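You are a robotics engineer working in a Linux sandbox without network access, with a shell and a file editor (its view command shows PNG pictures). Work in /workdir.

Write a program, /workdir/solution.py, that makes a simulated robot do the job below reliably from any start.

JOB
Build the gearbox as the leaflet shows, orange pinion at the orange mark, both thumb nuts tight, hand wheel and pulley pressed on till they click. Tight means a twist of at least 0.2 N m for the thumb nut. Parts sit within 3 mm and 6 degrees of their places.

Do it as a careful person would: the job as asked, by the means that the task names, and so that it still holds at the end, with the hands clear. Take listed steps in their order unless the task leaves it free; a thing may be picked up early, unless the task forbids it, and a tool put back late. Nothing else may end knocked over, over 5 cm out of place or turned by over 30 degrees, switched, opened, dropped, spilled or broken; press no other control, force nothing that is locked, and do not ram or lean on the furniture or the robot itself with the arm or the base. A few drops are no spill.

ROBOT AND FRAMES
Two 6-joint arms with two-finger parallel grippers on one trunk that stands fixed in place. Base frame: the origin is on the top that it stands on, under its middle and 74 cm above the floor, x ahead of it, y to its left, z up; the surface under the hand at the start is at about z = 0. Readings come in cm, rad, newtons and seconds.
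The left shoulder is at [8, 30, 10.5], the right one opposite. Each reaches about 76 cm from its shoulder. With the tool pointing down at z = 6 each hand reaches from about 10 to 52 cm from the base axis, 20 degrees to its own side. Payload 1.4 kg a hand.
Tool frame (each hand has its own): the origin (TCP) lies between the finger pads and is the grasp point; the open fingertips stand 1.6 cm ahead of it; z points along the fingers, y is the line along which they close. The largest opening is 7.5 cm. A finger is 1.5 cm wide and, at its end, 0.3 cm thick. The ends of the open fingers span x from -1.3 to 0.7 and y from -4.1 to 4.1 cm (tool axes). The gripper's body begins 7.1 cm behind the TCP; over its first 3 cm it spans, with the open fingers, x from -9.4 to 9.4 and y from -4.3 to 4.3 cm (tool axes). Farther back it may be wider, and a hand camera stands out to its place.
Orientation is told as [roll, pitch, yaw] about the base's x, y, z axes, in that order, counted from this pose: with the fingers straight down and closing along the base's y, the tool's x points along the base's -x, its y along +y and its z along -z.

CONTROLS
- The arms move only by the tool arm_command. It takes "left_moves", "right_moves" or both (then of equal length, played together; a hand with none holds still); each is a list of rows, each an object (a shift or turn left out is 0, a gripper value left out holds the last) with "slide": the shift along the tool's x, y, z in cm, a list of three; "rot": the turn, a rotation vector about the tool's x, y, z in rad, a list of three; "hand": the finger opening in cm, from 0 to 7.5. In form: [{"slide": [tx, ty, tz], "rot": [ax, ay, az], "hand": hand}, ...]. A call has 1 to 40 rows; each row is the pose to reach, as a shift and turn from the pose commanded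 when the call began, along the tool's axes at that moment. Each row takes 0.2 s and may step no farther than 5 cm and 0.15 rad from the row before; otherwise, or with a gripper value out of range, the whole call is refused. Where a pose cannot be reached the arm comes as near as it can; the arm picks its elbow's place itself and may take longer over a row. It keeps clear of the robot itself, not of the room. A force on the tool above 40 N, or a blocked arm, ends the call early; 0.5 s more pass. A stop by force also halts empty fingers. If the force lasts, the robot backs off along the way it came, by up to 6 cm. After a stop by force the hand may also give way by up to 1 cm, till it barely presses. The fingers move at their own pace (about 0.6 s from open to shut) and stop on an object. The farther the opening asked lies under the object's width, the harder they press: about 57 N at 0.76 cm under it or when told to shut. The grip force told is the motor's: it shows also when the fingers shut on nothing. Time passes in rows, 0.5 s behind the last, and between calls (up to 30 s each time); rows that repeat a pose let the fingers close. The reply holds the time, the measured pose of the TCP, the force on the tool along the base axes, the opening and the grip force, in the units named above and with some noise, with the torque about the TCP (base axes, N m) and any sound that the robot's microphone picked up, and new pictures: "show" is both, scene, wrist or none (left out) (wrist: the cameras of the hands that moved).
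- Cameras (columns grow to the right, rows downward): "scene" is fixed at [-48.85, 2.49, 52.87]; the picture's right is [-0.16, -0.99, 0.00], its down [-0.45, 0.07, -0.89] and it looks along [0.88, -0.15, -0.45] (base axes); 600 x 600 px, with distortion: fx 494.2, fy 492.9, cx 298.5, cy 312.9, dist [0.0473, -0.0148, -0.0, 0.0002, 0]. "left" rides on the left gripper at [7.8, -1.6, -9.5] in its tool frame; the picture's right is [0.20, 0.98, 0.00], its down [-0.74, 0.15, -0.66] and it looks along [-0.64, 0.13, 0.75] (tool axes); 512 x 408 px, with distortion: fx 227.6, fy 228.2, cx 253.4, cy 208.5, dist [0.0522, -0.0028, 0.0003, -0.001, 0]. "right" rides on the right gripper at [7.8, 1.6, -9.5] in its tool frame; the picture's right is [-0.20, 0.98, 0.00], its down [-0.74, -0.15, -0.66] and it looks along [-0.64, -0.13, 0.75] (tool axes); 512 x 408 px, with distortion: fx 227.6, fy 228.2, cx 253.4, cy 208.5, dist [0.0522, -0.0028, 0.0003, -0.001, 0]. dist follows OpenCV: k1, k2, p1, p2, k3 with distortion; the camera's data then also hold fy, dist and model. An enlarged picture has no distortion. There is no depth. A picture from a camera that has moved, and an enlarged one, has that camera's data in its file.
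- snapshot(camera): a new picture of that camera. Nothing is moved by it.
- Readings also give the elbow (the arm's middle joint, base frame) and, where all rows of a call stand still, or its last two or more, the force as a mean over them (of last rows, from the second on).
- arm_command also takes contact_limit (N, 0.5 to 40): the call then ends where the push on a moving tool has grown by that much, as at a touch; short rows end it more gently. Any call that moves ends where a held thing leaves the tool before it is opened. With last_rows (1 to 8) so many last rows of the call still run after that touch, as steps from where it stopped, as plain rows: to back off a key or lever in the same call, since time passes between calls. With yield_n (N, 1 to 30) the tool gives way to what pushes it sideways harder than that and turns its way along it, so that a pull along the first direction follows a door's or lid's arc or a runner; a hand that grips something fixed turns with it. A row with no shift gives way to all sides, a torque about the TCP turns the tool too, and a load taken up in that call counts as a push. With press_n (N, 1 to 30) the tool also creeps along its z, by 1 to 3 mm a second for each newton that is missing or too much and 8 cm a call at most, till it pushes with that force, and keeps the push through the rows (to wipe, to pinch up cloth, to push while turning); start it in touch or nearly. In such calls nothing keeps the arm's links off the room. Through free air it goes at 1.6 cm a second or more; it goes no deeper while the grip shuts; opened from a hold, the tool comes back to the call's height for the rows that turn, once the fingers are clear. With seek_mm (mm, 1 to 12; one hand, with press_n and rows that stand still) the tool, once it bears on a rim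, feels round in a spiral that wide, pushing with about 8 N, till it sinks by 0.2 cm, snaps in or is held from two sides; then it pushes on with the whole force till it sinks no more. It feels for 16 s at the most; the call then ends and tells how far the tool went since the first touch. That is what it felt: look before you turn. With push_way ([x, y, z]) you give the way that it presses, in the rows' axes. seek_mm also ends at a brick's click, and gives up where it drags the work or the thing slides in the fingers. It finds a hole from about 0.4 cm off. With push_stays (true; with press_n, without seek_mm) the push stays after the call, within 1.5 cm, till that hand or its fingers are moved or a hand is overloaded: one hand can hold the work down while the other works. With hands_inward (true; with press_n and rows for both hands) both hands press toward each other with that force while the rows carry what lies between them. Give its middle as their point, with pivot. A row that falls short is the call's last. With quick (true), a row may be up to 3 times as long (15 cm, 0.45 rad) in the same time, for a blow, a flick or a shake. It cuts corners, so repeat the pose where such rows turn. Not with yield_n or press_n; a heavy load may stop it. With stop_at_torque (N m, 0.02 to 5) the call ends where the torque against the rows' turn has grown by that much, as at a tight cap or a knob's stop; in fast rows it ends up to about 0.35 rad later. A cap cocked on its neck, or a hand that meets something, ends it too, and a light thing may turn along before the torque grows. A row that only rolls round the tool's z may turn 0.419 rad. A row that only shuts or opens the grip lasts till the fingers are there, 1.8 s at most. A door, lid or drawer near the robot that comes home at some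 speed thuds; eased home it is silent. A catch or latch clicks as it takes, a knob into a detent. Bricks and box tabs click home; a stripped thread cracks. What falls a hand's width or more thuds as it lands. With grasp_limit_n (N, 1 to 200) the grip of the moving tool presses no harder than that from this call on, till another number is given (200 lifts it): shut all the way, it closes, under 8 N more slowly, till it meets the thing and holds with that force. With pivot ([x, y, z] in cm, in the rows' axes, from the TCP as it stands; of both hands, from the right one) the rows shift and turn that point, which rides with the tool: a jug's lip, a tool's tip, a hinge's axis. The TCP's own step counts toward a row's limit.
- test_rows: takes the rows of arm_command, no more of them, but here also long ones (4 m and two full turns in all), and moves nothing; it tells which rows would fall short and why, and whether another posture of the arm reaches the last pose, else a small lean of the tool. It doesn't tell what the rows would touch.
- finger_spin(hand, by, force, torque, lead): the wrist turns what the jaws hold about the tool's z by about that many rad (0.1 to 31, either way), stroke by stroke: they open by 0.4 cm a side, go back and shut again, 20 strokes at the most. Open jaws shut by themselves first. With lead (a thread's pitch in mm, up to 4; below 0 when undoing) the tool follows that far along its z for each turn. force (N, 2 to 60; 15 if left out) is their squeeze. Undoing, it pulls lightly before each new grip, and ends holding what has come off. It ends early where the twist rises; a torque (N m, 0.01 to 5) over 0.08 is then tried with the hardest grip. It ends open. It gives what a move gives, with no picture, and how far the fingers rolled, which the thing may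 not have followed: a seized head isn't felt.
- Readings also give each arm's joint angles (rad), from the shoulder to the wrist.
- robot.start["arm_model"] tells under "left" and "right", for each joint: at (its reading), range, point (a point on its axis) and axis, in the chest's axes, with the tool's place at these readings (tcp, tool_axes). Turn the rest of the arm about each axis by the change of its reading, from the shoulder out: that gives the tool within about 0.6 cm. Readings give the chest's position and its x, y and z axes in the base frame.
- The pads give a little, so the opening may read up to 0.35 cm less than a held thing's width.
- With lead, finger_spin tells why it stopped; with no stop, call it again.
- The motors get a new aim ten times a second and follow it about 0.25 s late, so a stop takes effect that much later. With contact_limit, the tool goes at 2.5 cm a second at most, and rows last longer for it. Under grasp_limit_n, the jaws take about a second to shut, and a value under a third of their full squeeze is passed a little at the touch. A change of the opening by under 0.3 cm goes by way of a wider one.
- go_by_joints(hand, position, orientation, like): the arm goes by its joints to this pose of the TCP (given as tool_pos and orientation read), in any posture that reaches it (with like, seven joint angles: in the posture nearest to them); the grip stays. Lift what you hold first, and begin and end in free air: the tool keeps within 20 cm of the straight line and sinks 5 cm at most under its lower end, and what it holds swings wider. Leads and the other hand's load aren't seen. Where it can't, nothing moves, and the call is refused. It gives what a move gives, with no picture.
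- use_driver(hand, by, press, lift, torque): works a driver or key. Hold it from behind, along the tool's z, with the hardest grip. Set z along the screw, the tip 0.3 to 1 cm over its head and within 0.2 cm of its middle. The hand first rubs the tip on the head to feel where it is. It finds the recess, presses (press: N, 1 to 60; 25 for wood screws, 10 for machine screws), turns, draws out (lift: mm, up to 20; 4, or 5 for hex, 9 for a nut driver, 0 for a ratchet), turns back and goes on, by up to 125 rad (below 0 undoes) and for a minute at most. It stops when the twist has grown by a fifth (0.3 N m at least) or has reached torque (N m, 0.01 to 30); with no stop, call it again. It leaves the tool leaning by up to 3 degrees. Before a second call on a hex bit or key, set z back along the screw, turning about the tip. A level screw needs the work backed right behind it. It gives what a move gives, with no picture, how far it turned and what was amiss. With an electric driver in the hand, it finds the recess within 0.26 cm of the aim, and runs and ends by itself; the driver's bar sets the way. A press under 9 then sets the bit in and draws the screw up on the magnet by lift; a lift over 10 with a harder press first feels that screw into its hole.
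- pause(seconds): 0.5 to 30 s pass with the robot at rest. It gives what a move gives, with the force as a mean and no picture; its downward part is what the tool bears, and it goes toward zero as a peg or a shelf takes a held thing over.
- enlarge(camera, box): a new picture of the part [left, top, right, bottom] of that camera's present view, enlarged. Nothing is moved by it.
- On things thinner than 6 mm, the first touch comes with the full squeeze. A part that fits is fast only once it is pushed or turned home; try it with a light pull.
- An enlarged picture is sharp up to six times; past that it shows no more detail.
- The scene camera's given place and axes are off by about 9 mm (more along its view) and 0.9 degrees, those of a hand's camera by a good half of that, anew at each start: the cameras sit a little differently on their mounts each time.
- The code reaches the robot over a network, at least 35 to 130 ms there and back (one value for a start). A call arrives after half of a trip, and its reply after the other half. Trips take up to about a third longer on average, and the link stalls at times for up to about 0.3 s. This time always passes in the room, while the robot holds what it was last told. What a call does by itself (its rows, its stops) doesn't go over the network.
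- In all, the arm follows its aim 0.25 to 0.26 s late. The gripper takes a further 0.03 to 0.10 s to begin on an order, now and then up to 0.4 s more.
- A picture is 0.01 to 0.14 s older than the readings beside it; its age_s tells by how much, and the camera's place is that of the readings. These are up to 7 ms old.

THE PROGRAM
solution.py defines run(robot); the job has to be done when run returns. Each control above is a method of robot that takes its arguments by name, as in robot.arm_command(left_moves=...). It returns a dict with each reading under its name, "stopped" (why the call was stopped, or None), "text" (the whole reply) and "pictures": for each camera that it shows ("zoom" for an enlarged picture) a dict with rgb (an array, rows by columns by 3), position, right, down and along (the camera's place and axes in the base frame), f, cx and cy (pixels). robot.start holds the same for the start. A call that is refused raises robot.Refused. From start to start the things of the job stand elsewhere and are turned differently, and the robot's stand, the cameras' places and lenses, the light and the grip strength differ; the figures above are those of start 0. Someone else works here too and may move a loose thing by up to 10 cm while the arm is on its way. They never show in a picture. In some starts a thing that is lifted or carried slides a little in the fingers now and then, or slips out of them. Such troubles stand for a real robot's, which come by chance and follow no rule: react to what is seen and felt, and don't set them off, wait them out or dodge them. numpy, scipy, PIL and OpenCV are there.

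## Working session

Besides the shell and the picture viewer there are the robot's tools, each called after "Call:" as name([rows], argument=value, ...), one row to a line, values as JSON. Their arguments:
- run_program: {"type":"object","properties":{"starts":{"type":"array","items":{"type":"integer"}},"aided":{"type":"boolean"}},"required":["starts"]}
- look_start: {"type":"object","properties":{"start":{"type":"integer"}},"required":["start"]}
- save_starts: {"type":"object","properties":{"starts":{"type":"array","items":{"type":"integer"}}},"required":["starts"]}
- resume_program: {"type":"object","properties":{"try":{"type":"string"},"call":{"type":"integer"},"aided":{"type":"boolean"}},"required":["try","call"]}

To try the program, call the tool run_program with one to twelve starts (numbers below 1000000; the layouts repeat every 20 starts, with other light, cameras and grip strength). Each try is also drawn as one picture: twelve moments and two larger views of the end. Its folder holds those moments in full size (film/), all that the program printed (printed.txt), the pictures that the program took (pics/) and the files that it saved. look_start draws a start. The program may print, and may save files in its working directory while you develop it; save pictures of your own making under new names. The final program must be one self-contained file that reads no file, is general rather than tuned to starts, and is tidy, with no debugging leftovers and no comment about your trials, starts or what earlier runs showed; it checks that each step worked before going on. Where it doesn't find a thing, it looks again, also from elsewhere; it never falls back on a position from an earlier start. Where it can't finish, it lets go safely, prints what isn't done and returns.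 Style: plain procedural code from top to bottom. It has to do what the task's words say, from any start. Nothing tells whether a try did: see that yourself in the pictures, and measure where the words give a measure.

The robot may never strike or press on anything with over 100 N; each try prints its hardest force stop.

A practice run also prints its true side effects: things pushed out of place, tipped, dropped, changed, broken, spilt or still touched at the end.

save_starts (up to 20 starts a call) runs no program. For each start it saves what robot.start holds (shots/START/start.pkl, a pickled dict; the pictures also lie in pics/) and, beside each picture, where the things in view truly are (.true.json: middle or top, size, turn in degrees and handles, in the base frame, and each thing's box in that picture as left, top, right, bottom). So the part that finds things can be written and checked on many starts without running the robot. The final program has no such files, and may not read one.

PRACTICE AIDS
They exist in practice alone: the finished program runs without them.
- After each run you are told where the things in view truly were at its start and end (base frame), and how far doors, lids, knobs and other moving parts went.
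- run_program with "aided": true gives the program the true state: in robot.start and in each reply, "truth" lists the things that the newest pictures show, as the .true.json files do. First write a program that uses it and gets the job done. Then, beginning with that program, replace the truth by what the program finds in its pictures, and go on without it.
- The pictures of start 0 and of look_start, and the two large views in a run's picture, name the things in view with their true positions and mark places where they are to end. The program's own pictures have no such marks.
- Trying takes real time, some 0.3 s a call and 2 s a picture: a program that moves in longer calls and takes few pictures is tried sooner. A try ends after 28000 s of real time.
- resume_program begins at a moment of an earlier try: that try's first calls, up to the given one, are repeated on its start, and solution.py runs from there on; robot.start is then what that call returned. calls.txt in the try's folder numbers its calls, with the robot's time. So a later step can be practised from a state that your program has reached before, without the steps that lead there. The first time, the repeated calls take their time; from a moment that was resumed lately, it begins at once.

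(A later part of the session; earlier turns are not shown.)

```bash
cd /workdir; cat src/10_geometry.py src/20_shapes.py src/30_vision.py
```

```text
"""Builds the printed gearbox as its leaflet shows.

The hand cameras find the parts and calibrate the arms on the gearbox base. Every part is measured
on the table and again in the fingers, steered over its place by eye, set in by feel and checked.
Lengths are in cm, angles in rad, poses are 4 x 4 matrices.
"""
from types import SimpleNamespace

import cv2
import numpy as np
from scipy.optimize import least_squares, linear_sum_assignment
from scipy.spatial import ConvexHull

cv2.setNumThreads(1)
DEG = np.pi / 180


class Trouble(Exception):
    """A step did not work, and may be tried again."""


class GiveUp(Exception):
    """The job cannot go on."""


# ---------------------------------------------------------------------------------------- poses

def rot(vector):
    return cv2.Rodrigues(np.asarray(vector, float).reshape(3))[0]


def rotvec(matrix):
    return cv2.Rodrigues(np.ascontiguousarray(matrix))[0].ravel()


def pose(place=(0, 0, 0), turn=None):
    T = np.eye(4)
    T[:3, 3] = place
    if turn is not None:
        T[:3, :3] = turn
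    return T


def upright(x, y, z=0.0, yaw=0.0):
    return pose((x, y, z), rot((0, 0, yaw)))


def inverse(T):
    return pose(-T[:3, :3].T @ T[:3, 3], T[:3, :3].T)


def carry(T, points):
    return np.asarray(points, float) @ T[:3, :3].T + T[:3, 3]


def from_twist(twist):
    return pose(twist[3:], rot(twist[:3]))


def to_twist(T):
    return np.r_[rotvec(T[:3, :3]), T[:3, 3]]


def shifted(T, by):
    return pose(T[:3, 3] + by, T[:3, :3])


def heading(T):
    return np.arctan2(T[1, 0], T[0, 0])


def wrap(angle, period=2 * np.pi):
    return (angle + period / 2) % period - period / 2


def length(vector):
    return float(np.linalg.norm(vector))


# ----------------------------------------------------------------------------------- kinematics
# Joint angles count from the posture with the upper arm upright and the fingers straight down.

JOINT_AXES = np.array([[0, 0, 1], [0, 1, 0], [0, 1, 0], [0, 1, 0], [-1, 0, 0], [0, 0, -1.0]])
JOINT_POINTS = np.array([[0, 0, 0], [2, 0, 10.5], [2, 0, 36.9], [26.5, 0, 42.9], [26.5, 0, 35.5], [26.5, 0, 35.5]])
JOINT_LOW = np.array([-2.5, -1.0, -1.2, -3.0, -1.3, -2.0])
JOINT_HIGH = np.array([2.5, 1.9, 1.35, -0.075, 1.3, 2.0])
DOWN = np.diag([-1.0, 1.0, -1.0])
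TOOL_AT_ZERO = pose((22.1, 0, 18.87), DOWN)
WRIST_IN_TOOL = np.array([-4.4, 0, -16.63])
LINK_MASSES = ((1, (2, 0, 23.7), 1.5), (2, (14, 0, 42), 1.0), (3, (29, 0, 38), 0.5), (5, (26.5, 0, 28), 1.1))
STANDS = {"left": np.array([6.0, 30.0, 0.0]), "right": np.array([6.0, -30.0, 0.0])}


def link_poses(stand, q):
    T, links = stand, []
    for axis, point, angle in zip(JOINT_AXES, JOINT_POINTS, q):
        turn = rot(axis * angle)
        T = T @ pose(point - turn @ point, turn)
        links.append(T)
    return links


def forward(stand, q):
    return link_poses(stand, q)[-1] @ TOOL_AT_ZERO


def joint_lines(links):
    axes = np.array([T[:3, :3] @ axis for T, axis in zip(links, JOINT_AXES)])
    return axes, np.array([carry(T, point) for T, point in zip(links, JOINT_POINTS)])


def backward(stand, T):
    """The joint angles for a tool pose, or None beyond the arm's length."""
    T = inverse(stand) @ T
    wrist = carry(T, WRIST_IN_TOOL)
    swing = np.arctan2(wrist[1], wrist[0])
    M = rot((0, 0, -swing)) @ T[:3, :3] @ DOWN
    pitch, roll, spin = np.arctan2(M[0, 2], M[2, 2]), np.arcsin(np.clip(M[1, 2], -1, 1)), -np.arctan2(M[1, 0], M[1, 1])
    out, up = np.hypot(wrist[0], wrist[1]) + 7.4 * np.sin(pitch) - 2, wrist[2] + 7.4 * np.cos(pitch) - 10.5
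    upper, lower = 26.4, np.hypot(24.5, 6)
    cosine = (out * out + up * up - upper * upper - lower * lower) / (2 * upper * lower)
    if abs(cosine) > 1:
        return None
    bend = np.arccos(cosine)
    shoulder = np.arctan2(out, up) - np.arctan2(lower * np.sin(bend), upper + lower * cosine)
    elbow = bend - np.arctan2(24.5, 6)
    return np.array([swing, shoulder, elbow, pitch - shoulder - elbow, roll, spin])


def within_limits(q, margin=0.0):
    return q is not None and bool(np.all(q > JOINT_LOW + margin) and np.all(q < JOINT_HIGH - margin))


def weight_torques(q):
    links = link_poses(np.eye(4), q)
    axes, points = joint_lines(links)
    torques = np.zeros(6)
    for link, centre, mass in LINK_MASSES:
        lever = carry(links[link], centre) - points[:link + 1]
        torques[:link + 1] += 0.0981 * mass * (axes[:link + 1, 1] * lever[:, 0] - axes[:link + 1, 0] * lever[:, 1])
    return torques


def tool_turn(yaw, lean=0.0, roll=0.0):
    """Fingers down, the camera behind them as seen along yaw, the tips swung ahead by lean."""
    return rot((0, 0, yaw)) @ rot((0, -lean, 0)) @ rot((roll, 0, 0)) @ DOWN


# --------------------------------------------------------------------------------------- shapes
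# A shape is a set of convex pieces. A piece's column is its footprint, a rounded box, with its
# top: x, y, half length, half width, corner radius, top.

def piece(corners, colour, column=None):
    return SimpleNamespace(corners=np.array(corners, float), colour=colour, column=column)


def turned(levels, colour, x=0.0, y=0.0):
    """A round piece through these pairs of radius and height."""
    turns = np.arange(32) * np.pi / 16
    corners = [(x + 1.002 * r * np.cos(a), y + 1.002 * r * np.sin(a), z) for r, z in levels for a in turns]
    return piece(corners, colour, (x, y, 0, 0, max(levels)[0], levels[-1][1]))


def drum(radius, low, high, colour, x=0.0, y=0.0, chamfer=0.03):
    return turned([(radius - chamfer, low), (radius, low + chamfer), (radius, high - chamfer), (radius - chamfer, high)],
                  colour, x, y)


def toothed(count, low, colour):
    pitch = count / 10
    flank = [(pitch - 0.3, 0.15), (pitch, 0.13), (pitch + 0.2, 0.05)]
    tooth = [(r, side * half, low + z) for r, half in flank for side in (-1, 1) for z in (0.25, 0.75)]
    tooth += [(r, side * 0.02, low + z) for r in (pitch - 0.3, pitch + 0.15) for side in (-1, 1) for z in (0, 1)]
    body = turned([(pitch - 0.25, low), (pitch - 0.25, low + 1)], colour)
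    body.column = (0, 0, 0, 0, pitch + 0.2, low + 1)
    return [body] + [piece(carry(upright(0, 0, 0, 2 * np.pi * k / count), tooth), colour) for k in range(count)]


def block(half_x, half_y, low, high, colour, x=0.0, y=0.0):
    corners = [(x + a * half_x, y + b * half_y, z) for a in (-1, 1) for b in (-1, 1) for z in (low, high)]
    return piece(corners, colour, (x, y, half_x, half_y, 0, high))


def edge_samples(hull, spacing):
    """Rows of point, direction and the normals of the two faces, along a hull's edges."""
    rows, normals = [], hull.equations[:, :3]
    for face, others in enumerate(hull.neighbors):
        for corner, other in enumerate(others):
            if other > face and normals[face] @ normals[other] < 0.99999:
                a, b = hull.points[np.delete(hull.simplices[face], corner)]
                count = max(1, round(length(b - a) / spacing))
                points = a + np.outer((np.arange(count) + 0.5) / count, b - a)
                rows.append(np.c_[points, np.tile(np.r_[(b - a) / length(b - a), normals[face], normals[other]], (count, 1))])
    return np.vstack(rows)


def make_shape(pieces, spacing=0.2):
    hulls = [ConvexHull(p.corners) for p in pieces]
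    faces = [np.unique(hull.equations.round(6), axis=0) for hull in hulls]
    edges = [edge_samples(hull, spacing) for hull in hulls]
    return SimpleNamespace(
        pieces=pieces, colours=np.array([p.colour for p in pieces]), faces=np.vstack(faces),
        first_face=np.cumsum([0] + [len(f) for f in faces[:-1]]), edges=np.vstack(edges),
        owner=np.repeat(np.arange(len(pieces)), [len(e) for e in edges]),
        corners=np.vstack([p.corners for p in pieces]),
        columns=np.array([p.column for p in pieces if p.column is not None]))


def make_kind(name, colour, pieces, spacing=0.2, period=0.0, **facts):
    """A kind of thing. period is the turn about its axis after which it looks the same."""
    shape = make_shape(pieces, spacing)
    hull = shape.corners[ConvexHull(shape.corners).vertices]
    hull = hull[::1 + len(hull) // 40] if len(hull) > 8 else np.vstack([hull, shape.edges[::12, :3]])
    return SimpleNamespace(name=name, colour=colour, shape=shape, period=period, hull=hull,
                           height=shape.columns[:, 5].max(), radius=np.hypot(*shape.corners[:, :2].T).max(), **facts)


PLATE_TOP, BUSHING_TOP, AXLE_TOP, STUD_TOP = 1.4, 1.8, 6.0, 7.4
AXLE_X = (-5.4675, -1.8225, 1.8225, 5.4675)
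STUD_X = (-10.2, 10.2)
RACK_X = (-5.4, -1.8, 1.8, 5.4)
HANDLE_SWEEP = (0, 0, 0, 0, 2.7, 3.2)
STUD_SIDE = [(0.39, PLATE_TOP), (0.39, STUD_TOP - 0.35), (0.27, STUD_TOP)]

# A part is gripped with the finger tips "low" above its foot, where it is "width" wide.
BASE = make_kind(
    "base", "plate",
    [block(12.2, 4.0, PLATE_TOP - 0.01, PLATE_TOP, "plate"), block(2.0, 0.8, PLATE_TOP, PLATE_TOP + 0.02, "orange", -6.6, -2.9)]
    + [turned([(0.8, PLATE_TOP), (0.8, BUSHING_TOP)], "brass", x) for x in AXLE_X]
    + [turned(STUD_SIDE, "steel", x) for x in STUD_X], 0.25, 2 * np.pi)
RACK = make_kind("axle rack", "grey", [block(7.2, 2.0, 0, 2.0, "grey")], 0.3, np.pi)
REST = make_kind("cover rest", "wood", [block(0.5, 3.0, 0, 1.6, "wood", x) for x in (-7.9, 7.9)], 0.3, np.pi)
AXLE = make_kind(
    "axle", "steel", [turned([(0.3, 0), (0.4, 0.1), (0.4, 5.5)], "steel"), turned([(0.4, 5.5), (0.3, 5.6)], "bright steel")],
    0.2, low=2.3, width=0.8)
SPACER = make_kind("spacer", "white", [drum(0.8, 0, 1.2, "white", chamfer=0.05)], 0.1, low=0.25, width=1.6)
SLEEVE = make_kind("sleeve", "black", [drum(1.0, 0, 4.05, "black", chamfer=0.05)], 0.15, low=1.4, width=2.0)
PINION = make_kind(
    "pinion", "orange", toothed(12, 0, "orange")
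    + [drum(0.9, 1, 3.55, "orange"), drum(0.7, 3.5, 4.4, "orange"), drum(0.6, 4.3, 5.6, "orange", chamfer=0.12)],
    0.15, np.pi / 6, low=1.7, width=1.8)
DOUBLE_GEAR = make_kind(
    "double gear", "green", toothed(24, 0, "green") + toothed(12, 1.2, "green") + [drum(0.85, 1, 2.4, "green")],
    0.15, np.pi / 12, low=1.25, width=2.75)
OUTPUT_GEAR = make_kind(
    "output gear", "blue", toothed(24, 0, "blue")
    + [drum(0.9, 0.9, 1.15, "blue"), drum(0.7, 1.1, 2.0, "blue"), drum(0.6, 1.9, 3.2, "blue", chamfer=0.12)],
    0.15, np.pi / 12, low=1.3, width=1.4)
COVER = make_kind("cover", "teal", [block(11.6, 2.5, 0, 0.5, "teal")], 0.25, np.pi, low=-0.5, width=5.0)
NUT = make_kind(
    "thumb nut", "brass", [drum(0.8, 0, 0.45, "brass"), drum(1.3, 0.4, 1.4, "brass", chamfer=0.05)], 0.12, low=0.4, width=2.6)
WHEEL = make_kind(
    "hand wheel", "orange", [drum(1.0, 0, 0.45, "orange"), piece(drum(2.7, 0.4, 1.2, "orange").corners, "orange", HANDLE_SWEEP)],
    0.2, low=0.3, width=5.4)
PULLEY = make_kind(
    "pulley", "blue", [turned([(1.9, 0), (1.9, 0.3), (1.45, 0.7)], "blue"), turned([(1.45, 0.7), (1.9, 1.1), (1.9, 1.4)], "blue")],
    0.2, low=0.2, width=3.8)

# A finger's sections in the tool frame: z, then x and thickness of its near and of its far edge.
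FINGER_SECTIONS = ((1.48, 0.62, 0.26, -0.56, 0.26), (-1.24, 0.65, 0.74, -2.64, 1.7),
                   (-5.1, 0.62, 2.4, -4.55, 2.3), (-6.6, 0.62, 2.4, -4.55, 2.3))
WIDEST = 7.5


def finger_pieces(sign, gap=0.0):
    sections = [[(x, sign * (gap / 2 + y), z) for x, thick in (edges[:2], edges[2:]) for y in (0, thick)]
                for z, *edges in FINGER_SECTIONS]
    return [piece(a + b, "finger") for a, b in zip(sections, sections[1:])]


FINGERS = {sign: make_shape(finger_pieces(sign), 1.0) for sign in (-1, 1)}
OPEN_FINGERS = make_shape(finger_pieces(-1, WIDEST)[:2] + finger_pieces(1, WIDEST)[:2], 0.25)
PALM = make_shape([block(5.2, 5.5, -10.0, -5.0, "finger", -4.2)], 2.0)


def hand_shapes(tool, gap):
    return [(FINGERS[sign], tool @ pose((0, sign * gap / 2, 0))) for sign in (-1, 1)] + [(PALM, tool)]


# --------------------------------------------------------------------------------------- vision
# Tints are the logarithms of red over green, blue over green and brightness, taken against the
# table's. Each colour has the range of tints it takes in light and shade.

TABLE_RGB = np.array([100.0, 108.0, 88.0])
COLOURS = {
    "table": ((-0.06, -0.1, -0.9), (0.05, 0.06, 0.4)),
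    "plate": ((0.07, -0.03, -0.4), (0.17, 0.2, 0.9)),
    "orange": ((0.5, -1.3, -1.0), (1.3, -0.1, 0.7)),
    "brass": ((0.22, -1.4, -1.0), (0.52, -0.35, 0.8)),
    "green": ((-1.2, -0.9, -1.5), (-0.3, -0.1, 0.4)),
    "blue": ((-0.9, 0.5, -1.5), (-0.15, 1.1, 0.4)),
    "white": ((0.04, 0.0, 0.05), (0.18, 0.22, 1.0)),
    "pale": ((0.07, 0.02, -0.6), (0.2, 0.22, 1.0)),
    "black": ((-0.05, 0.03, -3.0), (0.2, 0.35, -0.8)),
    "finger": ((0.0, 0.06, -3.0), (0.2, 0.35, -0.2)),
    "grey": ((-0.02, 0.13, -0.9), (0.12, 0.32, 0.1)),
    "teal": ((-0.4, 0.08, -0.7), (-0.08, 0.35, 0.3)),
    "wood": ((0.3, -0.45, -0.7), (0.6, -0.1, 0.4)),
}
TINT_SLACK = np.array([0.04, 0.06, 0.15], np.float32)
# The mixes of red, green and blue that rise at the edge of a coloured thing, but not at a shadow's.
EDGE_MIXES = {"orange": (1.3, -1.0, -0.3), "brass": (0.7, 0.4, -1.25), "green": (-1.4, 1.9, -0.7),
              "blue": (-1.0, -0.2, 1.35), "teal": (-2.6, 0.8, 2.0), "grey": (0.3, -2.6, 2.85)}


def shades(view):
    if "shades" not in view.layers:
        view.layers["shades"] = cv2.GaussianBlur(np.float32(view.rgb * (TABLE_RGB / view.arm.table)), (0, 0), 0.7)
    return view.layers["shades"]


def tints(view):
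    if "tints" not in view.layers:
        logs = cv2.log(shades(view) + 8) - np.float32(np.log(TABLE_RGB + 8))
        view.layers["tints"] = cv2.transform(logs, np.array([[1, -1, 0], [0, -1, 1], [0.35, 0.45, 0.2]]))
    return view.layers["tints"]


def likeness(view, colour):
    """How much each pixel looks like the colour, from 0 to 1."""
    if colour not in view.layers:
        low, high = np.float32(COLOURS[colour])
        beyond = (tints(view) - np.clip(tints(view), low, high)) / TINT_SLACK
        view.layers[colour] = 1 / (1 + cv2.transform(beyond * beyond, np.ones((1, 3))))
    return view.layers[colour]


def sample(image, pixels):
    grid = pixels.reshape(len(pixels), -1, 2).astype(np.float32)
    values = cv2.remap(image, grid, None, cv2.INTER_LINEAR, borderMode=cv2.BORDER_REPLICATE)
    return values.reshape(pixels.shape[:-1] + image.shape[2:])


def project(view, points):
    local = carry(inverse(view.camera), points)
    return view.f * local[..., :2] / np.maximum(local[..., 2:], 0.5) + view.centre


def rays(view, pixels):
    flat = (np.asarray(pixels, float) - view.centre) / view.f
    return np.concatenate([flat, np.ones_like(flat[..., :1])], -1) @ view.camera[:3, :3].T


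def on_level(view, pixels, z):
    """Where the lines of sight through the pixels meet the level z."""
    ways, eye = rays(view, pixels), view.camera[:3, 3]
    return eye + ways * (z - eye[2]) / np.minimum(ways[..., 2:], -0.02)


def in_picture(view, pixels, margin=3):
    return np.all((pixels > margin) & (pixels < np.array(view.rgb.shape[1::-1]) - margin), -1)


def hit_depths(view, pixels, shape, T, swell=0.0):
    """For each line of sight and each piece, the depth at which they meet."""
    normals = shape.faces[:, :3] @ T[:3, :3].T
    room = np.float32(swell - shape.faces[:, 3] - normals @ (view.camera[:3, 3] - T[:3, 3]))
    slopes = np.float32(rays(view, pixels)) @ np.float32(normals.T) + np.float32(1e-9)
    depths = room / slopes
    entry = np.maximum.reduceat(np.where(slopes < 0, depths, -np.inf), shape.first_face, axis=1)
    leave = np.minimum.reduceat(np.where(slopes > 0, depths, np.inf), shape.first_face, axis=1)
    return np.where((entry < leave) & (entry > 0), entry, np.inf)


def outline(view, shape, T, others=()):
    """The visible points of a shape's outline, with their pixels, outward normals and colours."""
    sight = carry(inverse(T), view.camera[:3, 3]) - shape.edges[:, :3]
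    facing = np.stack([(sight * shape.edges[:, k:k + 3]).sum(1) for k in (6, 9)])
    chosen = np.flatnonzero(facing[0] * facing[1] < 0)
    edges, colours = shape.edges[chosen], shape.colours[shape.owner[chosen]]
    points = carry(T, edges[:, :3])
    pixels = project(view, points)
    middles = np.array([p.corners.mean(0) for p in shape.pieces])[shape.owner[chosen]]
    normals = (project(view, carry(T, edges[:, :3] + 0.01 * edges[:, 3:6])) - pixels)[:, ::-1] * (1, -1)
    normals /= np.linalg.norm(normals, axis=1, keepdims=True) + 1e-9
    normals *= np.sign(((pixels - project(view, carry(T, middles))) * normals).sum(1))[:, None]
    depths = carry(inverse(view.camera), points)[:, 2:]
    seen = in_picture(view, pixels) & (depths[:, 0] > 3)
    for other, place in [(shape, T), *others]:
        hits = hit_depths(view, pixels + 1.5 * normals, other, place, 0.0 if other is shape else 0.02)
        alike = (colours[:, None] == other.colours) & (hits < np.inf)
        seen &= ~((hits < depths - 0.25) | alike).any(1)
    for other, place in () if "finger" in shape.colours else hand_shapes(view.tool, view.gap):
        seen &= ~(hit_depths(view, pixels, other, place, 0.06) < depths - 0.1).any(1)
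    return SimpleNamespace(points=edges[seen, :3], pixels=pixels[seen], normals=normals[seen], colours=colours[seen])


def edge_evidence(view, line, offsets):
    """The contrast across the outline, and how well the colours suit it, at offsets from it."""
    spots, step = line.pixels[:, None] + offsets, line.normals[:, None]
    change = sample(shades(view), spots - step) - sample(shades(view), spots + step)
    contrast = np.sqrt((change * change).sum(-1) + 4 * (change[..., 0] - change[..., 1]) ** 2)
    suits = np.full(contrast.shape, 0.5, np.float32)
    for colour in set(line.colours) & set(COLOURS):
        rows, layer = line.colours == colour, likeness(view, colour)
        inner, outer = (sample(layer, spots[rows] + side * view.blur * step[rows]) for side in (-1, 1))
        suits[rows] = inner * (1 - 0.8 * outer)
        if colour in EDGE_MIXES:
            contrast[rows] = np.maximum(change[rows] @ np.float32(EDGE_MIXES[colour]), 0)
    return contrast, suits


def thinned(line, most):
    rows = np.linspace(0, len(line.points) - 1, min(most, len(line.points))).astype(int)
    return SimpleNamespace(**{name: values[rows] for name, values in vars(line).items()})


def best_shift(view, line, reach, steps=12):
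    """The shift in pixels that lays the outline best on the picture, and how well."""
    axis = np.linspace(-reach, reach, 2 * steps + 1)
    shifts = np.stack(np.meshgrid(axis, axis), -1).reshape(-1, 2)
    contrast, suits = edge_evidence(view, thinned(line, 120), shifts)
    scores = (suits * contrast / (contrast + 15)).mean(0) * (1 - 0.1 * (shifts ** 2).sum(1) / reach ** 2)
    return shifts[scores.argmax()], float(scores.max())


def edge_peaks(view, line, reach):
    """Along each normal, the places of the edges and their strength."""
    steps = np.arange(-np.ceil(reach), np.ceil(reach) + 0.1, 1.0)
    contrast, suits = edge_evidence(view, line, steps[:, None] * line.normals[:, None])
    before, here, after = contrast[:, :-2], contrast[:, 1:-1], contrast[:, 2:]
    places = steps[1:-1] + np.clip(0.5 * (before - after) / np.minimum(before - 2 * here + after, -1e-6), -0.5, 0.5)
    return places, (here > before) * (here >= after) * suits[:, 1:-1] * here ** 2 / (here ** 2 + 12 ** 2)


def fit(view, shape, guess, slack, search=0.0, others=(), start=None):
    """The pose at which a shape's outline meets the picture's edges.

    slack says how far the pose may be from the guess: three turns and three shifts, in the shape's
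    own axes. search is how far in cm the outline is looked for. The result has the pose, the share
    of the visible outline that was found, the share that is visible, and the information gained.
    """
    T, firmness = guess if start is None else start, np.diag(1 / np.square(slack))
    result = SimpleNamespace(pose=T, found=0.0, points=0, information=np.zeros((6, 6)), line=None)
    middle = shape.corners.mean(0)
    scale = view.f / max(3.0, carry(inverse(view.camera) @ T, middle)[2])
    line = outline(view, shape, T, others)
    if len(line.points) < 12:
        return result
    shift, _ = best_shift(view, line, max(search * scale, 2.0), int(np.clip(search * scale / 1.5, 3, 24)))
    for reach in (max(4.0, 0.2 * scale), max(3.5, 0.1 * scale), 3.5):
        line.pixels = line.pixels + shift
        places, strength = edge_peaks(view, line, reach)
        for width in np.array([0.5, 0.35, 0.25, 0.2]) * reach:
            local = carry(inverse(view.camera) @ T, line.points)
            pixels = view.f * local[:, :2] / local[:, 2:] + view.centre
            misses = places - ((pixels + shift - line.pixels) * line.normals).sum(1)[:, None]
            weights = strength * np.exp(-0.5 * (misses / width) ** 2)
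            support = weights.sum(1)
            miss = (weights * misses).sum(1) / (support + 1e-9) + line.normals @ shift
            across = np.c_[line.normals, -(local[:, :2] * line.normals).sum(1) / local[:, 2]] * view.f / local[:, 2:]
            across = across @ view.camera[:3, :3].T @ T[:3, :3]
            slopes = np.c_[np.cross(line.points, across), across]
            trust = support / (support + 0.2) * min(1.0, 40 / len(miss)) / (0.6 * width) ** 2
            swelling = trust @ slopes / (trust.sum() + (0.25 + 0.004 * scale) ** -2)
            weighted = (slopes - swelling) * trust[:, None]
            information, drift = weighted.T @ slopes, to_twist(inverse(guess) @ T)
            T = T @ from_twist(np.linalg.solve(information + firmness, weighted.T @ miss - firmness @ drift))
            shift = np.zeros(2)
        result = SimpleNamespace(pose=T, found=float((support > 0.15).mean()), points=len(miss), information=information, line=line)
        line = outline(view, shape, T, others)
        if len(line.points) < 12:
            break
    return result
```

```bash
cd /workdir; cat src/40_arms.py src/50_room.py
```

```text
# ----------------------------------------------------------------------------------------- arms
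# An arm's errors hold, for its six joints each, the offset, the sag under load and the slack,
# then how its camera sits against the given mount, and how its stand sits on the table. Friction leaves a joint behind its aim, at
# one or the other side of a band, according to the way it went last.

BAND = np.array([0.58, 1.86, 1.68, 1.43, 1.03, 1.4]) * DEG
BAND_MIDDLE = np.array([0, 0, -0.32, 0.15, 0.06, 0]) * DEG
USUAL_ERRORS = np.r_[[0] * 6, 0, 0.04, 0.1, 0.17, 0.25, 0, -0.18, [-0.06] * 5, [0] * 7, -0.7, [0] * 4] * DEG
ERROR_SIZES = np.r_[np.r_[1, 1, 1.2, 4, 3, 3, [0.15] * 6, [0.05] * 6, [0.6] * 3] * DEG, 0.5, 0.5, 1, DEG, DEG, 1e-4, 2, 2, 1]
PICTURE_SIZE = np.array([512, 408])

world = SimpleNamespace()


def read_tool(reply, side):
    roll, pitch, yaw = reply[side + "_orientation"]
    return pose(reply[side + "_tool_pos"], rot((0, 0, yaw)) @ rot((0, pitch, 0)) @ rot((roll, 0, 0)) @ DOWN)


def given_camera(picture):
    left, _, right = np.linalg.svd(np.stack([picture["right"], picture["down"], picture["along"]], 1))
    return pose(picture["position"], left @ right)


def make_arm(side, start):
    tool, picture = read_tool(start, side), start["pictures"][side]
    stand = pose(STANDS[side])
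    q = backward(stand, tool)
    return SimpleNamespace(
        side=side, nominal=stand, stand=stand, q=q, aim=q.copy(), home=q.copy(), way=np.zeros(6), errors=USUAL_ERRORS.copy(),
        gap=start[side + "_finger_gap"], mount=inverse(tool) @ given_camera(picture), table=TABLE_RGB,
        lens=(picture["f"], np.array([picture["cx"], picture["cy"]]), picture["dist"][0]),
        fingers=None, sightings=[], held=None, grip=None)


def note_readings(reply):
    world.heard += str(reply.get("heard") or "")
    for arm in world.arms:
        q = backward(arm.nominal, read_tool(reply, arm.side))
        arm.q, arm.gap = arm.q if q is None else q, reply[arm.side + "_finger_gap"]
    return reply


def joint_errors(arm, q, way):
    return arm.errors[:6] + arm.errors[6:12] * weight_torques(q) + arm.errors[12:18] * way


def true_joints(arm):
    return arm.q + joint_errors(arm, arm.q, arm.way)


def tool_at(arm, q, way):
    return forward(arm.stand, q + joint_errors(arm, q, way))


def tool_now(arm):
    return forward(arm.stand, true_joints(arm))


def joints_for(arm, T, margin=0.0):
    """The true joint angles for a tool pose, or None if it is out of reach."""
    joints = backward(arm.stand, T)
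    return joints if joints is not None and within_limits(joints - arm.errors[:6], margin) else None


def camera_in_tool(arm):
    return arm.mount @ from_twist(arm.errors[18:24])


def place_view(view):
    """Sets a picture's tool and camera poses by the arm's present calibration."""
    view.tool = tool_at(view.arm, view.q, view.way)
    view.camera, view.layers = view.tool @ camera_in_tool(view.arm), {}
    return view


def make_view(arm, picture):
    return place_view(SimpleNamespace(
        arm=arm, rgb=picture["rgb"], f=picture["f"], centre=np.array([picture["cx"], picture["cy"]]),
        q=arm.q, way=arm.way, gap=arm.gap, other=arm_balls(other_arm(arm), true_joints(other_arm(arm))),
        blur=2.0 + 0.3 * picture["f"] / arm.lens[0]))


def look(arm, points=None, margin=1.0):
    """A picture from the hand's camera, enlarged round the points with a margin in cm."""
    low, high = np.zeros(2), PICTURE_SIZE
    if points is not None:
        f, centre, bulge = arm.lens
        local = carry(inverse(tool_now(arm) @ camera_in_tool(arm)), points)
        depths = np.maximum(local[:, 2:], 3.0)
        flat = np.clip(local[:, :2] / depths, -1.2, 1.2)
        pixels = centre + f * flat * (1 + bulge * (flat * flat).sum(1, keepdims=True))
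        first, last = np.clip([(pixels - f * margin / depths).min(0), (pixels + f * margin / depths).max(0)], 0, PICTURE_SIZE)
        size = PICTURE_SIZE * np.clip(((last - first) / PICTURE_SIZE).max(), 0.28, 1)
        low = np.clip((first + last - size) / 2, 0, PICTURE_SIZE - size)
        high = low + size
    box = [int(value) for value in (*low, *high)]
    return make_view(arm, world.robot.enlarge(camera=arm.side, box=box)["pictures"]["zoom"])


def send(arm, aims, gap=None, **options):
    """One command through these joint aims."""
    origin, rows = inverse(forward(arm.nominal, arm.aim)), []
    for aim in aims:
        twist = to_twist(origin @ forward(arm.nominal, aim))
        rows.append({"slide": twist[3:].tolist(), "rot": twist[:3].tolist()})
        if gap is not None:
            rows[-1]["hand"] = float(np.clip(gap, 0, WIDEST))
    reply = note_readings(world.robot.arm_command(**{arm.side + "_moves": rows}, **options))
    arm.aim = aims[-1]
    if reply["stopped"] or "press_n" in options:
        arm.aim, arm.way = arm.q + BAND_MIDDLE, np.zeros(6)
    return reply


def follow(arm, path, gap=None, rest=1, touching=False, **options):
    """Moves through true joint angles, each aim set ahead by the friction."""
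    joints, way, aims, ways = true_joints(arm), arm.way, [], []
    for goal in list(path) + [path[-1]] * rest:
        moving = ((goal - joints) * way > 0) | (np.abs(goal - joints) > 0.12 * DEG)
        way, joints = np.where(moving, np.sign(goal - joints), way), np.where(moving, goal, joints)
        aims.append(joints - joint_errors(arm, joints - arm.errors[:6], way) + BAND_MIDDLE + way * BAND / 2)
        ways.append(way)
    for rows in np.array_split(np.arange(len(aims)), 1 + len(aims) // 28):
        arm.way = ways[rows[-1]]
        reply = send(arm, [aims[row] for row in rows], gap, **options)
        if reply["stopped"]:
            return reply
    if not touching and "press_n" not in options:
        arm.aim = arm.q + BAND_MIDDLE + way * BAND / 2
    return reply


def between(A, B, share):
    return pose(A[:3, 3] + share * (B[:3, 3] - A[:3, 3]), rot(share * rotvec(B[:3, :3] @ A[:3, :3].T)) @ A[:3, :3])


def unstopped(reply):
    if reply["stopped"]:
        raise Trouble("the hand was stopped: " + str(reply["stopped"]))
    return reply


def slide_to(arm, T, pace=1.5, **options):
    """Moves the tool straight to a pose, by so many cm a row."""
    start = tool_now(arm)
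    twist = to_twist(inverse(start) @ T)
    count = int(np.ceil(max(length(twist[3:]) / pace, length(twist[:3]) / 0.08, 1)))
    path = [joints_for(arm, between(start, T, (row + 1) / count), -0.03) for row in range(count)]
    if any(joints is None for joints in path):
        raise Trouble("a pose is out of reach")
    return unstopped(follow(arm, path, **options))


def settle(arm, T, gap=None):
    """Takes up a pose close by, with every joint arriving the way that it will go on downward."""
    goal, lower = joints_for(arm, T, -0.03), joints_for(arm, shifted(T, (0, 0, -1)), -0.1)
    if goal is None or lower is None:
        raise Trouble("a pose is out of reach")
    way = np.where(np.abs(lower - goal) > 0.1 * DEG, np.sign(lower - goal), 1)
    run_up = way * np.maximum(0.45 * DEG, 0.4 * np.abs(lower - goal))
    unstopped(follow(arm, [goal - share * run_up for share in (1, 1, 0.5, 0.15, 0)], gap))


def set_fingers(arm, gap, **options):
    return send(arm, [arm.aim] * 2, gap, **options)


# ----------------------------------------------------------------------------- keeping clear
# The arms are covered with balls (x, y, z, radius). What stands on the table is a set of columns,
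# the leaflets and the wall are boards.

def finger_balls():
    balls = []
    for z in np.r_[np.arange(1.6, -1.5, -0.4), np.arange(-1.6, -4.7, -0.75)]:
        thick = np.interp(-z, (-1.6, 0, 1.5, 4.6), (0.3, 0.8, 1.6, 2.6))
        far = np.interp(-z, (-1.6, 1.2, 4.6), (-0.6, -2.7, -5.0))
        for x in np.linspace(far, 0.7, int(np.ceil((0.7 - far) / 0.55)) + 1):
            balls += [(x, y, z, 0) for y in np.linspace(0, thick, 2 + int(thick / 1.2))]
    return np.array(balls)


FINGER_BALLS = finger_balls()
BODY_BALLS = np.array([(x, y, -5.5, 0.8) for x in np.linspace(-8.7, 0.5, 9) for y in np.linspace(-5.2, 5.2, 9)]
                      + [(-4.4, 0, -10.5, 5.0), (-4.4, 0, -16, 4.0), (3, 0, -11.5, 2.8)])
LINK_BALLS = ((0, (0, 0, 8), 6.0), (1, (2, 0, 15), 5.0), (1, (2, 0, 22), 5.0), (1, (2, 0, 30), 5.0), (1, (2, 0, 37), 5.5),
              (2, (8, 0, 42), 5.0), (2, (14, 0, 43), 4.5), (2, (20, 0, 43), 4.5), (3, (26.5, 0, 43), 4.5),
              (3, (31.5, 0, 41), 4.0), (3, (31.5, 0, 36), 4.0))
POLE = np.array([0, 0, 0, 0, 5.0, 80, 0])


def hand_balls(arm, gap, load=True):
    """The balls of the hand and of what it holds, in the tool frame."""
    finger = FINGER_BALLS + (0, gap / 2, 0, 0)
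    balls = [finger, finger * (1, -1, 1, 1), BODY_BALLS, [(8.3, arm.mount[1, 3], -11, 2.2)]]
    if load and arm.held:
        points = carry(arm.grip, arm.held.kind.hull)
        balls.append(np.c_[points, np.zeros(len(points))])
    return np.vstack(balls)


def moved_balls(T, balls):
    return np.c_[carry(T, balls[:, :3]), balls[:, 3]]


def link_balls(arm, joints):
    links = link_poses(arm.stand, joints)
    return np.array([(*carry(links[link], middle), radius) for link, middle, radius in LINK_BALLS])


def placed_columns(shape, T):
    """A shape's columns where it stands, each with its heading as a seventh number."""
    tops = carry(T, shape.columns[:, [0, 1, 5]])
    return np.c_[tops[:, :2], shape.columns[:, 2:5], tops[:, 2], np.full(len(tops), heading(T))]


def robot_columns():
    return np.array([POLE] + [(*arm.stand[:2, 3], 3.6, 10, 0, 2.2, 0) for arm in world.arms])


def standing_things(skip=()):
    return [thing for thing in world.things if thing.state not in ("held", "lost") and not any(thing is other for other in skip)]


def all_columns(skip=()):
    return np.vstack([robot_columns()] + [placed_columns(thing.kind.shape, thing.pose) for thing in standing_things(skip)])


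def column_gaps(balls, columns):
    away = balls[:, None, :2] - columns[:, :2]
    cos, sin = np.cos(columns[:, 6]), np.sin(columns[:, 6])
    along = np.maximum(np.abs(away[..., 0] * cos + away[..., 1] * sin) - columns[:, 2], 0)
    across = np.maximum(np.abs(away[..., 1] * cos - away[..., 0] * sin) - columns[:, 3], 0)
    flat, up = np.hypot(along, across) - columns[:, 4] - 1e-3, balls[:, 2:3] - columns[:, 5]
    return np.where((flat > 0) & (up > 0), np.hypot(flat, up), np.where(flat > -2e-3, np.maximum(flat, up), up)) - balls[:, 3:]


def board_gap(balls):
    least = 99.0
    for board in world.boards:
        local = carry(inverse(board.pose), balls[:, :3])
        front = (-local[:, 1] + local[:, 2] * np.tan(board.lean)) * np.cos(board.lean)
        outside = np.c_[np.abs(local[:, 0]) - board.half, np.maximum(front, local[:, 1] - 20), local[:, 2] - board.height]
        gaps = np.linalg.norm(np.maximum(outside, 0), axis=1) + np.minimum(outside.max(1), 0)
        least = min(least, (gaps - balls[:, 3]).min())
    return least


def room_at(arm, joints, hand, columns):
    """The least gap between the arm and the room in this posture, and the hand's lowest point."""
    balls = moved_balls(forward(arm.stand, joints), hand)
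    middle, low = balls[:, :2].mean(0), (balls[:, 2] - balls[:, 3]).min()
    reach = np.hypot(columns[:, 2], columns[:, 3]) + columns[:, 4] + 22
    near = columns[(np.linalg.norm(columns[:, :2] - middle, axis=1) < reach) & (columns[:, 5] > low - 3)]
    whole = np.vstack([balls[::5], balls[balls[:, 3] > 1], link_balls(arm, joints)[1:]])
    gaps = [3.0, board_gap(whole) - 0.6, column_gaps(whole, POLE[None]).min() - 0.5]
    if len(near):
        gaps.append(column_gaps(balls[balls[:, 2] - balls[:, 3] < near[:, 5].max() + 3], near).min(initial=3.0))
    own_foot = np.array([[*arm.stand[:2, 3], 0, 0, 6.5, 17, 0]])
    gaps.append(column_gaps(balls[::3], own_foot).min())
    return min(gaps), low


def arm_balls(arm, joints):
    hand = np.array([(0, 0, -1, 4.5), (-4, 0, -6, 6.5), (-4.4, 0, -13, 5), (7, 0, -11, 4)])
    return np.vstack([link_balls(arm, joints), moved_balls(forward(arm.stand, joints), hand)])


def gap_between(first, second):
    return (np.linalg.norm(first[:, None, :3] - second[:, :3], axis=2) - first[:, 3:] - second[:, 3]).min()


def other_arm(arm):
    return world.arms[arm is world.arms[0]]


# ----------------------------------------------------------------------------------- travelling

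def raised(arm, T, height):
    """The joints that put the tool above its pose at a height, leaning as far as that needs."""
    wrist = carry(T, WRIST_IN_TOOL) - arm.stand[:3, 3]
    outward = np.array([wrist[0], wrist[1], 0]) / length(wrist[:2])
    for lean in np.arange(0, 61, 6) * DEG:
        turn = rot(np.cross(outward, (0, 0, lean))) @ T[:3, :3]
        joints = joints_for(arm, pose((*T[:2, 3], max(height, T[2, 3])), turn), 0.02)
        if joints is not None:
            return joints
    return None


def tucked(arm, swing, elbow=18):
    """The joints of an arm drawn in and swung to a bearing."""
    return np.array([swing, -21 * DEG, elbow * DEG, -10 * DEG, 0, 0]) + arm.errors[:6]


def paced(arm, corners):
    """Rows along straight legs in joint space, starting and ending gently."""
    marks = [0.0]
    for a, b in zip(corners, corners[1:]):
        poses = [forward(arm.stand, a + share * (b - a)) for share in np.linspace(0, 1, 5)]
        steps = np.array([to_twist(inverse(A) @ B) for A, B in zip(poses, poses[1:])]) * 4
        marks.append(marks[-1] + 1e-3 + max(np.linalg.norm(steps[:, 3:], axis=1).max() / 3.2,
                                            np.linalg.norm(steps[:, :3], axis=1).max() / 0.1, np.abs(b - a).max() / 0.13))
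    speeds = np.r_[0.35, 0.7, np.ones(max(0, int(np.ceil(marks[-1] - 2.1)))), 0.7, 0.35]
    along = np.cumsum(speeds) / speeds.sum() * marks[-1]
    return np.array([np.interp(along, marks, column) for column in np.array(corners).T]).T


def detours(arm, start, goal):
    """The corners of ways from one posture to another, the plainest first."""
    yield [start, goal]
    ends = [forward(arm.stand, joints) for joints in (start, goal)]
    inner = [tucked(arm, joints[0]) for joints in (start, goal)]
    lifts = [[raised(arm, T, height) for T in ends] for height in (13, 17, 10.5)]
    lifts = [[own if lifted is None else lifted for own, lifted in zip((start, goal), pair)] for pair in lifts]
    for up, down in lifts:
        for middle in ([], inner[:1], inner[1:], inner):
            yield [start, up, *middle, down, goal]
    for count in range(90):
        up, down = lifts[count % 3]
        share = world.dice.uniform(0, 1, 6) if count < 30 else world.dice.uniform(0, 1)
        middle = up + share * (down - up) + world.dice.normal(0, count / 60, 6) * (0.4, 0.2, 0.2, 0.2, 0.1, 0.6)
        if within_limits(middle - arm.errors[:6], 0.03):
            yield [start, up, middle, down, goal]


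def route(arm, goal, gap):
    """A way to the goal that keeps clear, or None."""
    start, hand, columns = true_joints(arm), hand_balls(arm, max(gap, arm.gap)), all_columns()
    other = arm_balls(other_arm(arm), true_joints(other_arm(arm)))
    ends = [forward(arm.stand, joints) for joints in (start, goal)]
    rooms = [room_at(arm, joints, hand, columns) for joints in (start, goal)]
    apart = min(2.0, gap_between(arm_balls(arm, start), other) - 0.5)
    for corners in detours(arm, start, goal):
        path = paced(arm, corners)
        for joints in np.vstack([path[first::3] for first in range(3)]):
            room, low = room_at(arm, joints, hand, columns)
            distances = [length((forward(arm.stand, joints) - T)[:2, 3]) for T in ends]
            wanted = min(1.2, *(gap_there - 0.3 + 0.25 * d for (gap_there, _), d in zip(rooms, distances)))
            floor = min(7.5, *(low_there - 0.5 + 0.6 * max(0, d - 3) for (_, low_there), d in zip(rooms, distances)))
            if room < wanted or low < floor or gap_between(arm_balls(arm, joints), other) < apart:
                break
        else:
            return path
    return None


def make_way(arm, goal):
    """Draws the other arm in and swings it aside, if it is near this arm's goal."""
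    other, here = other_arm(arm), true_joints(arm)
    needed = np.vstack([arm_balls(arm, here + share * (goal - here)) for share in (0.25, 0.5, 0.75, 1)])
    if gap_between(needed, arm_balls(other, true_joints(other))) > 5:
        return
    hand, columns, choices = hand_balls(other, other.gap), all_columns(), []
    for swing in np.arange(-120, 121, 15) * DEG:
        joints = tucked(other, swing)
        if room_at(other, joints, hand, columns)[0] > 1.2:
            spare = min(12.0, gap_between(needed, arm_balls(other, joints)))
            choices.append((3 * abs(swing - other.home[0]) - spare, joints))
    for _, joints in sorted(choices, key=lambda choice: choice[0]):
        path = route(other, joints, other.gap)
        if path is not None:
            follow(other, path)
            return


def travel(arm, goal, gap=None):
    """Moves through free air to true joint angles."""
    if goal is None:
        raise Trouble("a pose is out of reach")
    make_way(arm, goal)
    path = route(arm, goal, arm.gap if gap is None else gap)
    if path is None:
        raise Trouble("there is no clear way")
    unstopped(follow(arm, path, gap))
    if np.abs(true_joints(arm) - goal).max() > 6 * DEG:
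        dlog("  off", (true_joints(arm) - goal) / DEG, goal / DEG)  #D
        raise Trouble("the arm did not arrive")


def viewpoints(arm, point, distances, yaws=(0, -35, 35, -70, 70), rolls=(0,), lowest=8.5):
    """Clear postures that have the point in the camera's view, above the fingers."""
    bearing = np.arctan2(*(point - arm.stand[:3, 3])[1::-1])
    mount, hand, columns = camera_in_tool(arm), hand_balls(arm, WIDEST), all_columns()
    for distance in distances:
        sight = carry(mount, distance * np.array([0, -0.35, 0.94]))
        for lean in (0, 12, 24, 36, 48):
            for yaw in yaws:
                for roll in rolls:
                    turn = tool_turn(bearing + yaw * DEG, lean * DEG, roll * DEG)
                    joints = joints_for(arm, pose(point - turn @ sight, turn), 0.06)
                    if joints is not None:
                        room, low = room_at(arm, joints, hand, columns)
                        if room > 2 and low > lowest:
                            yield joints
```

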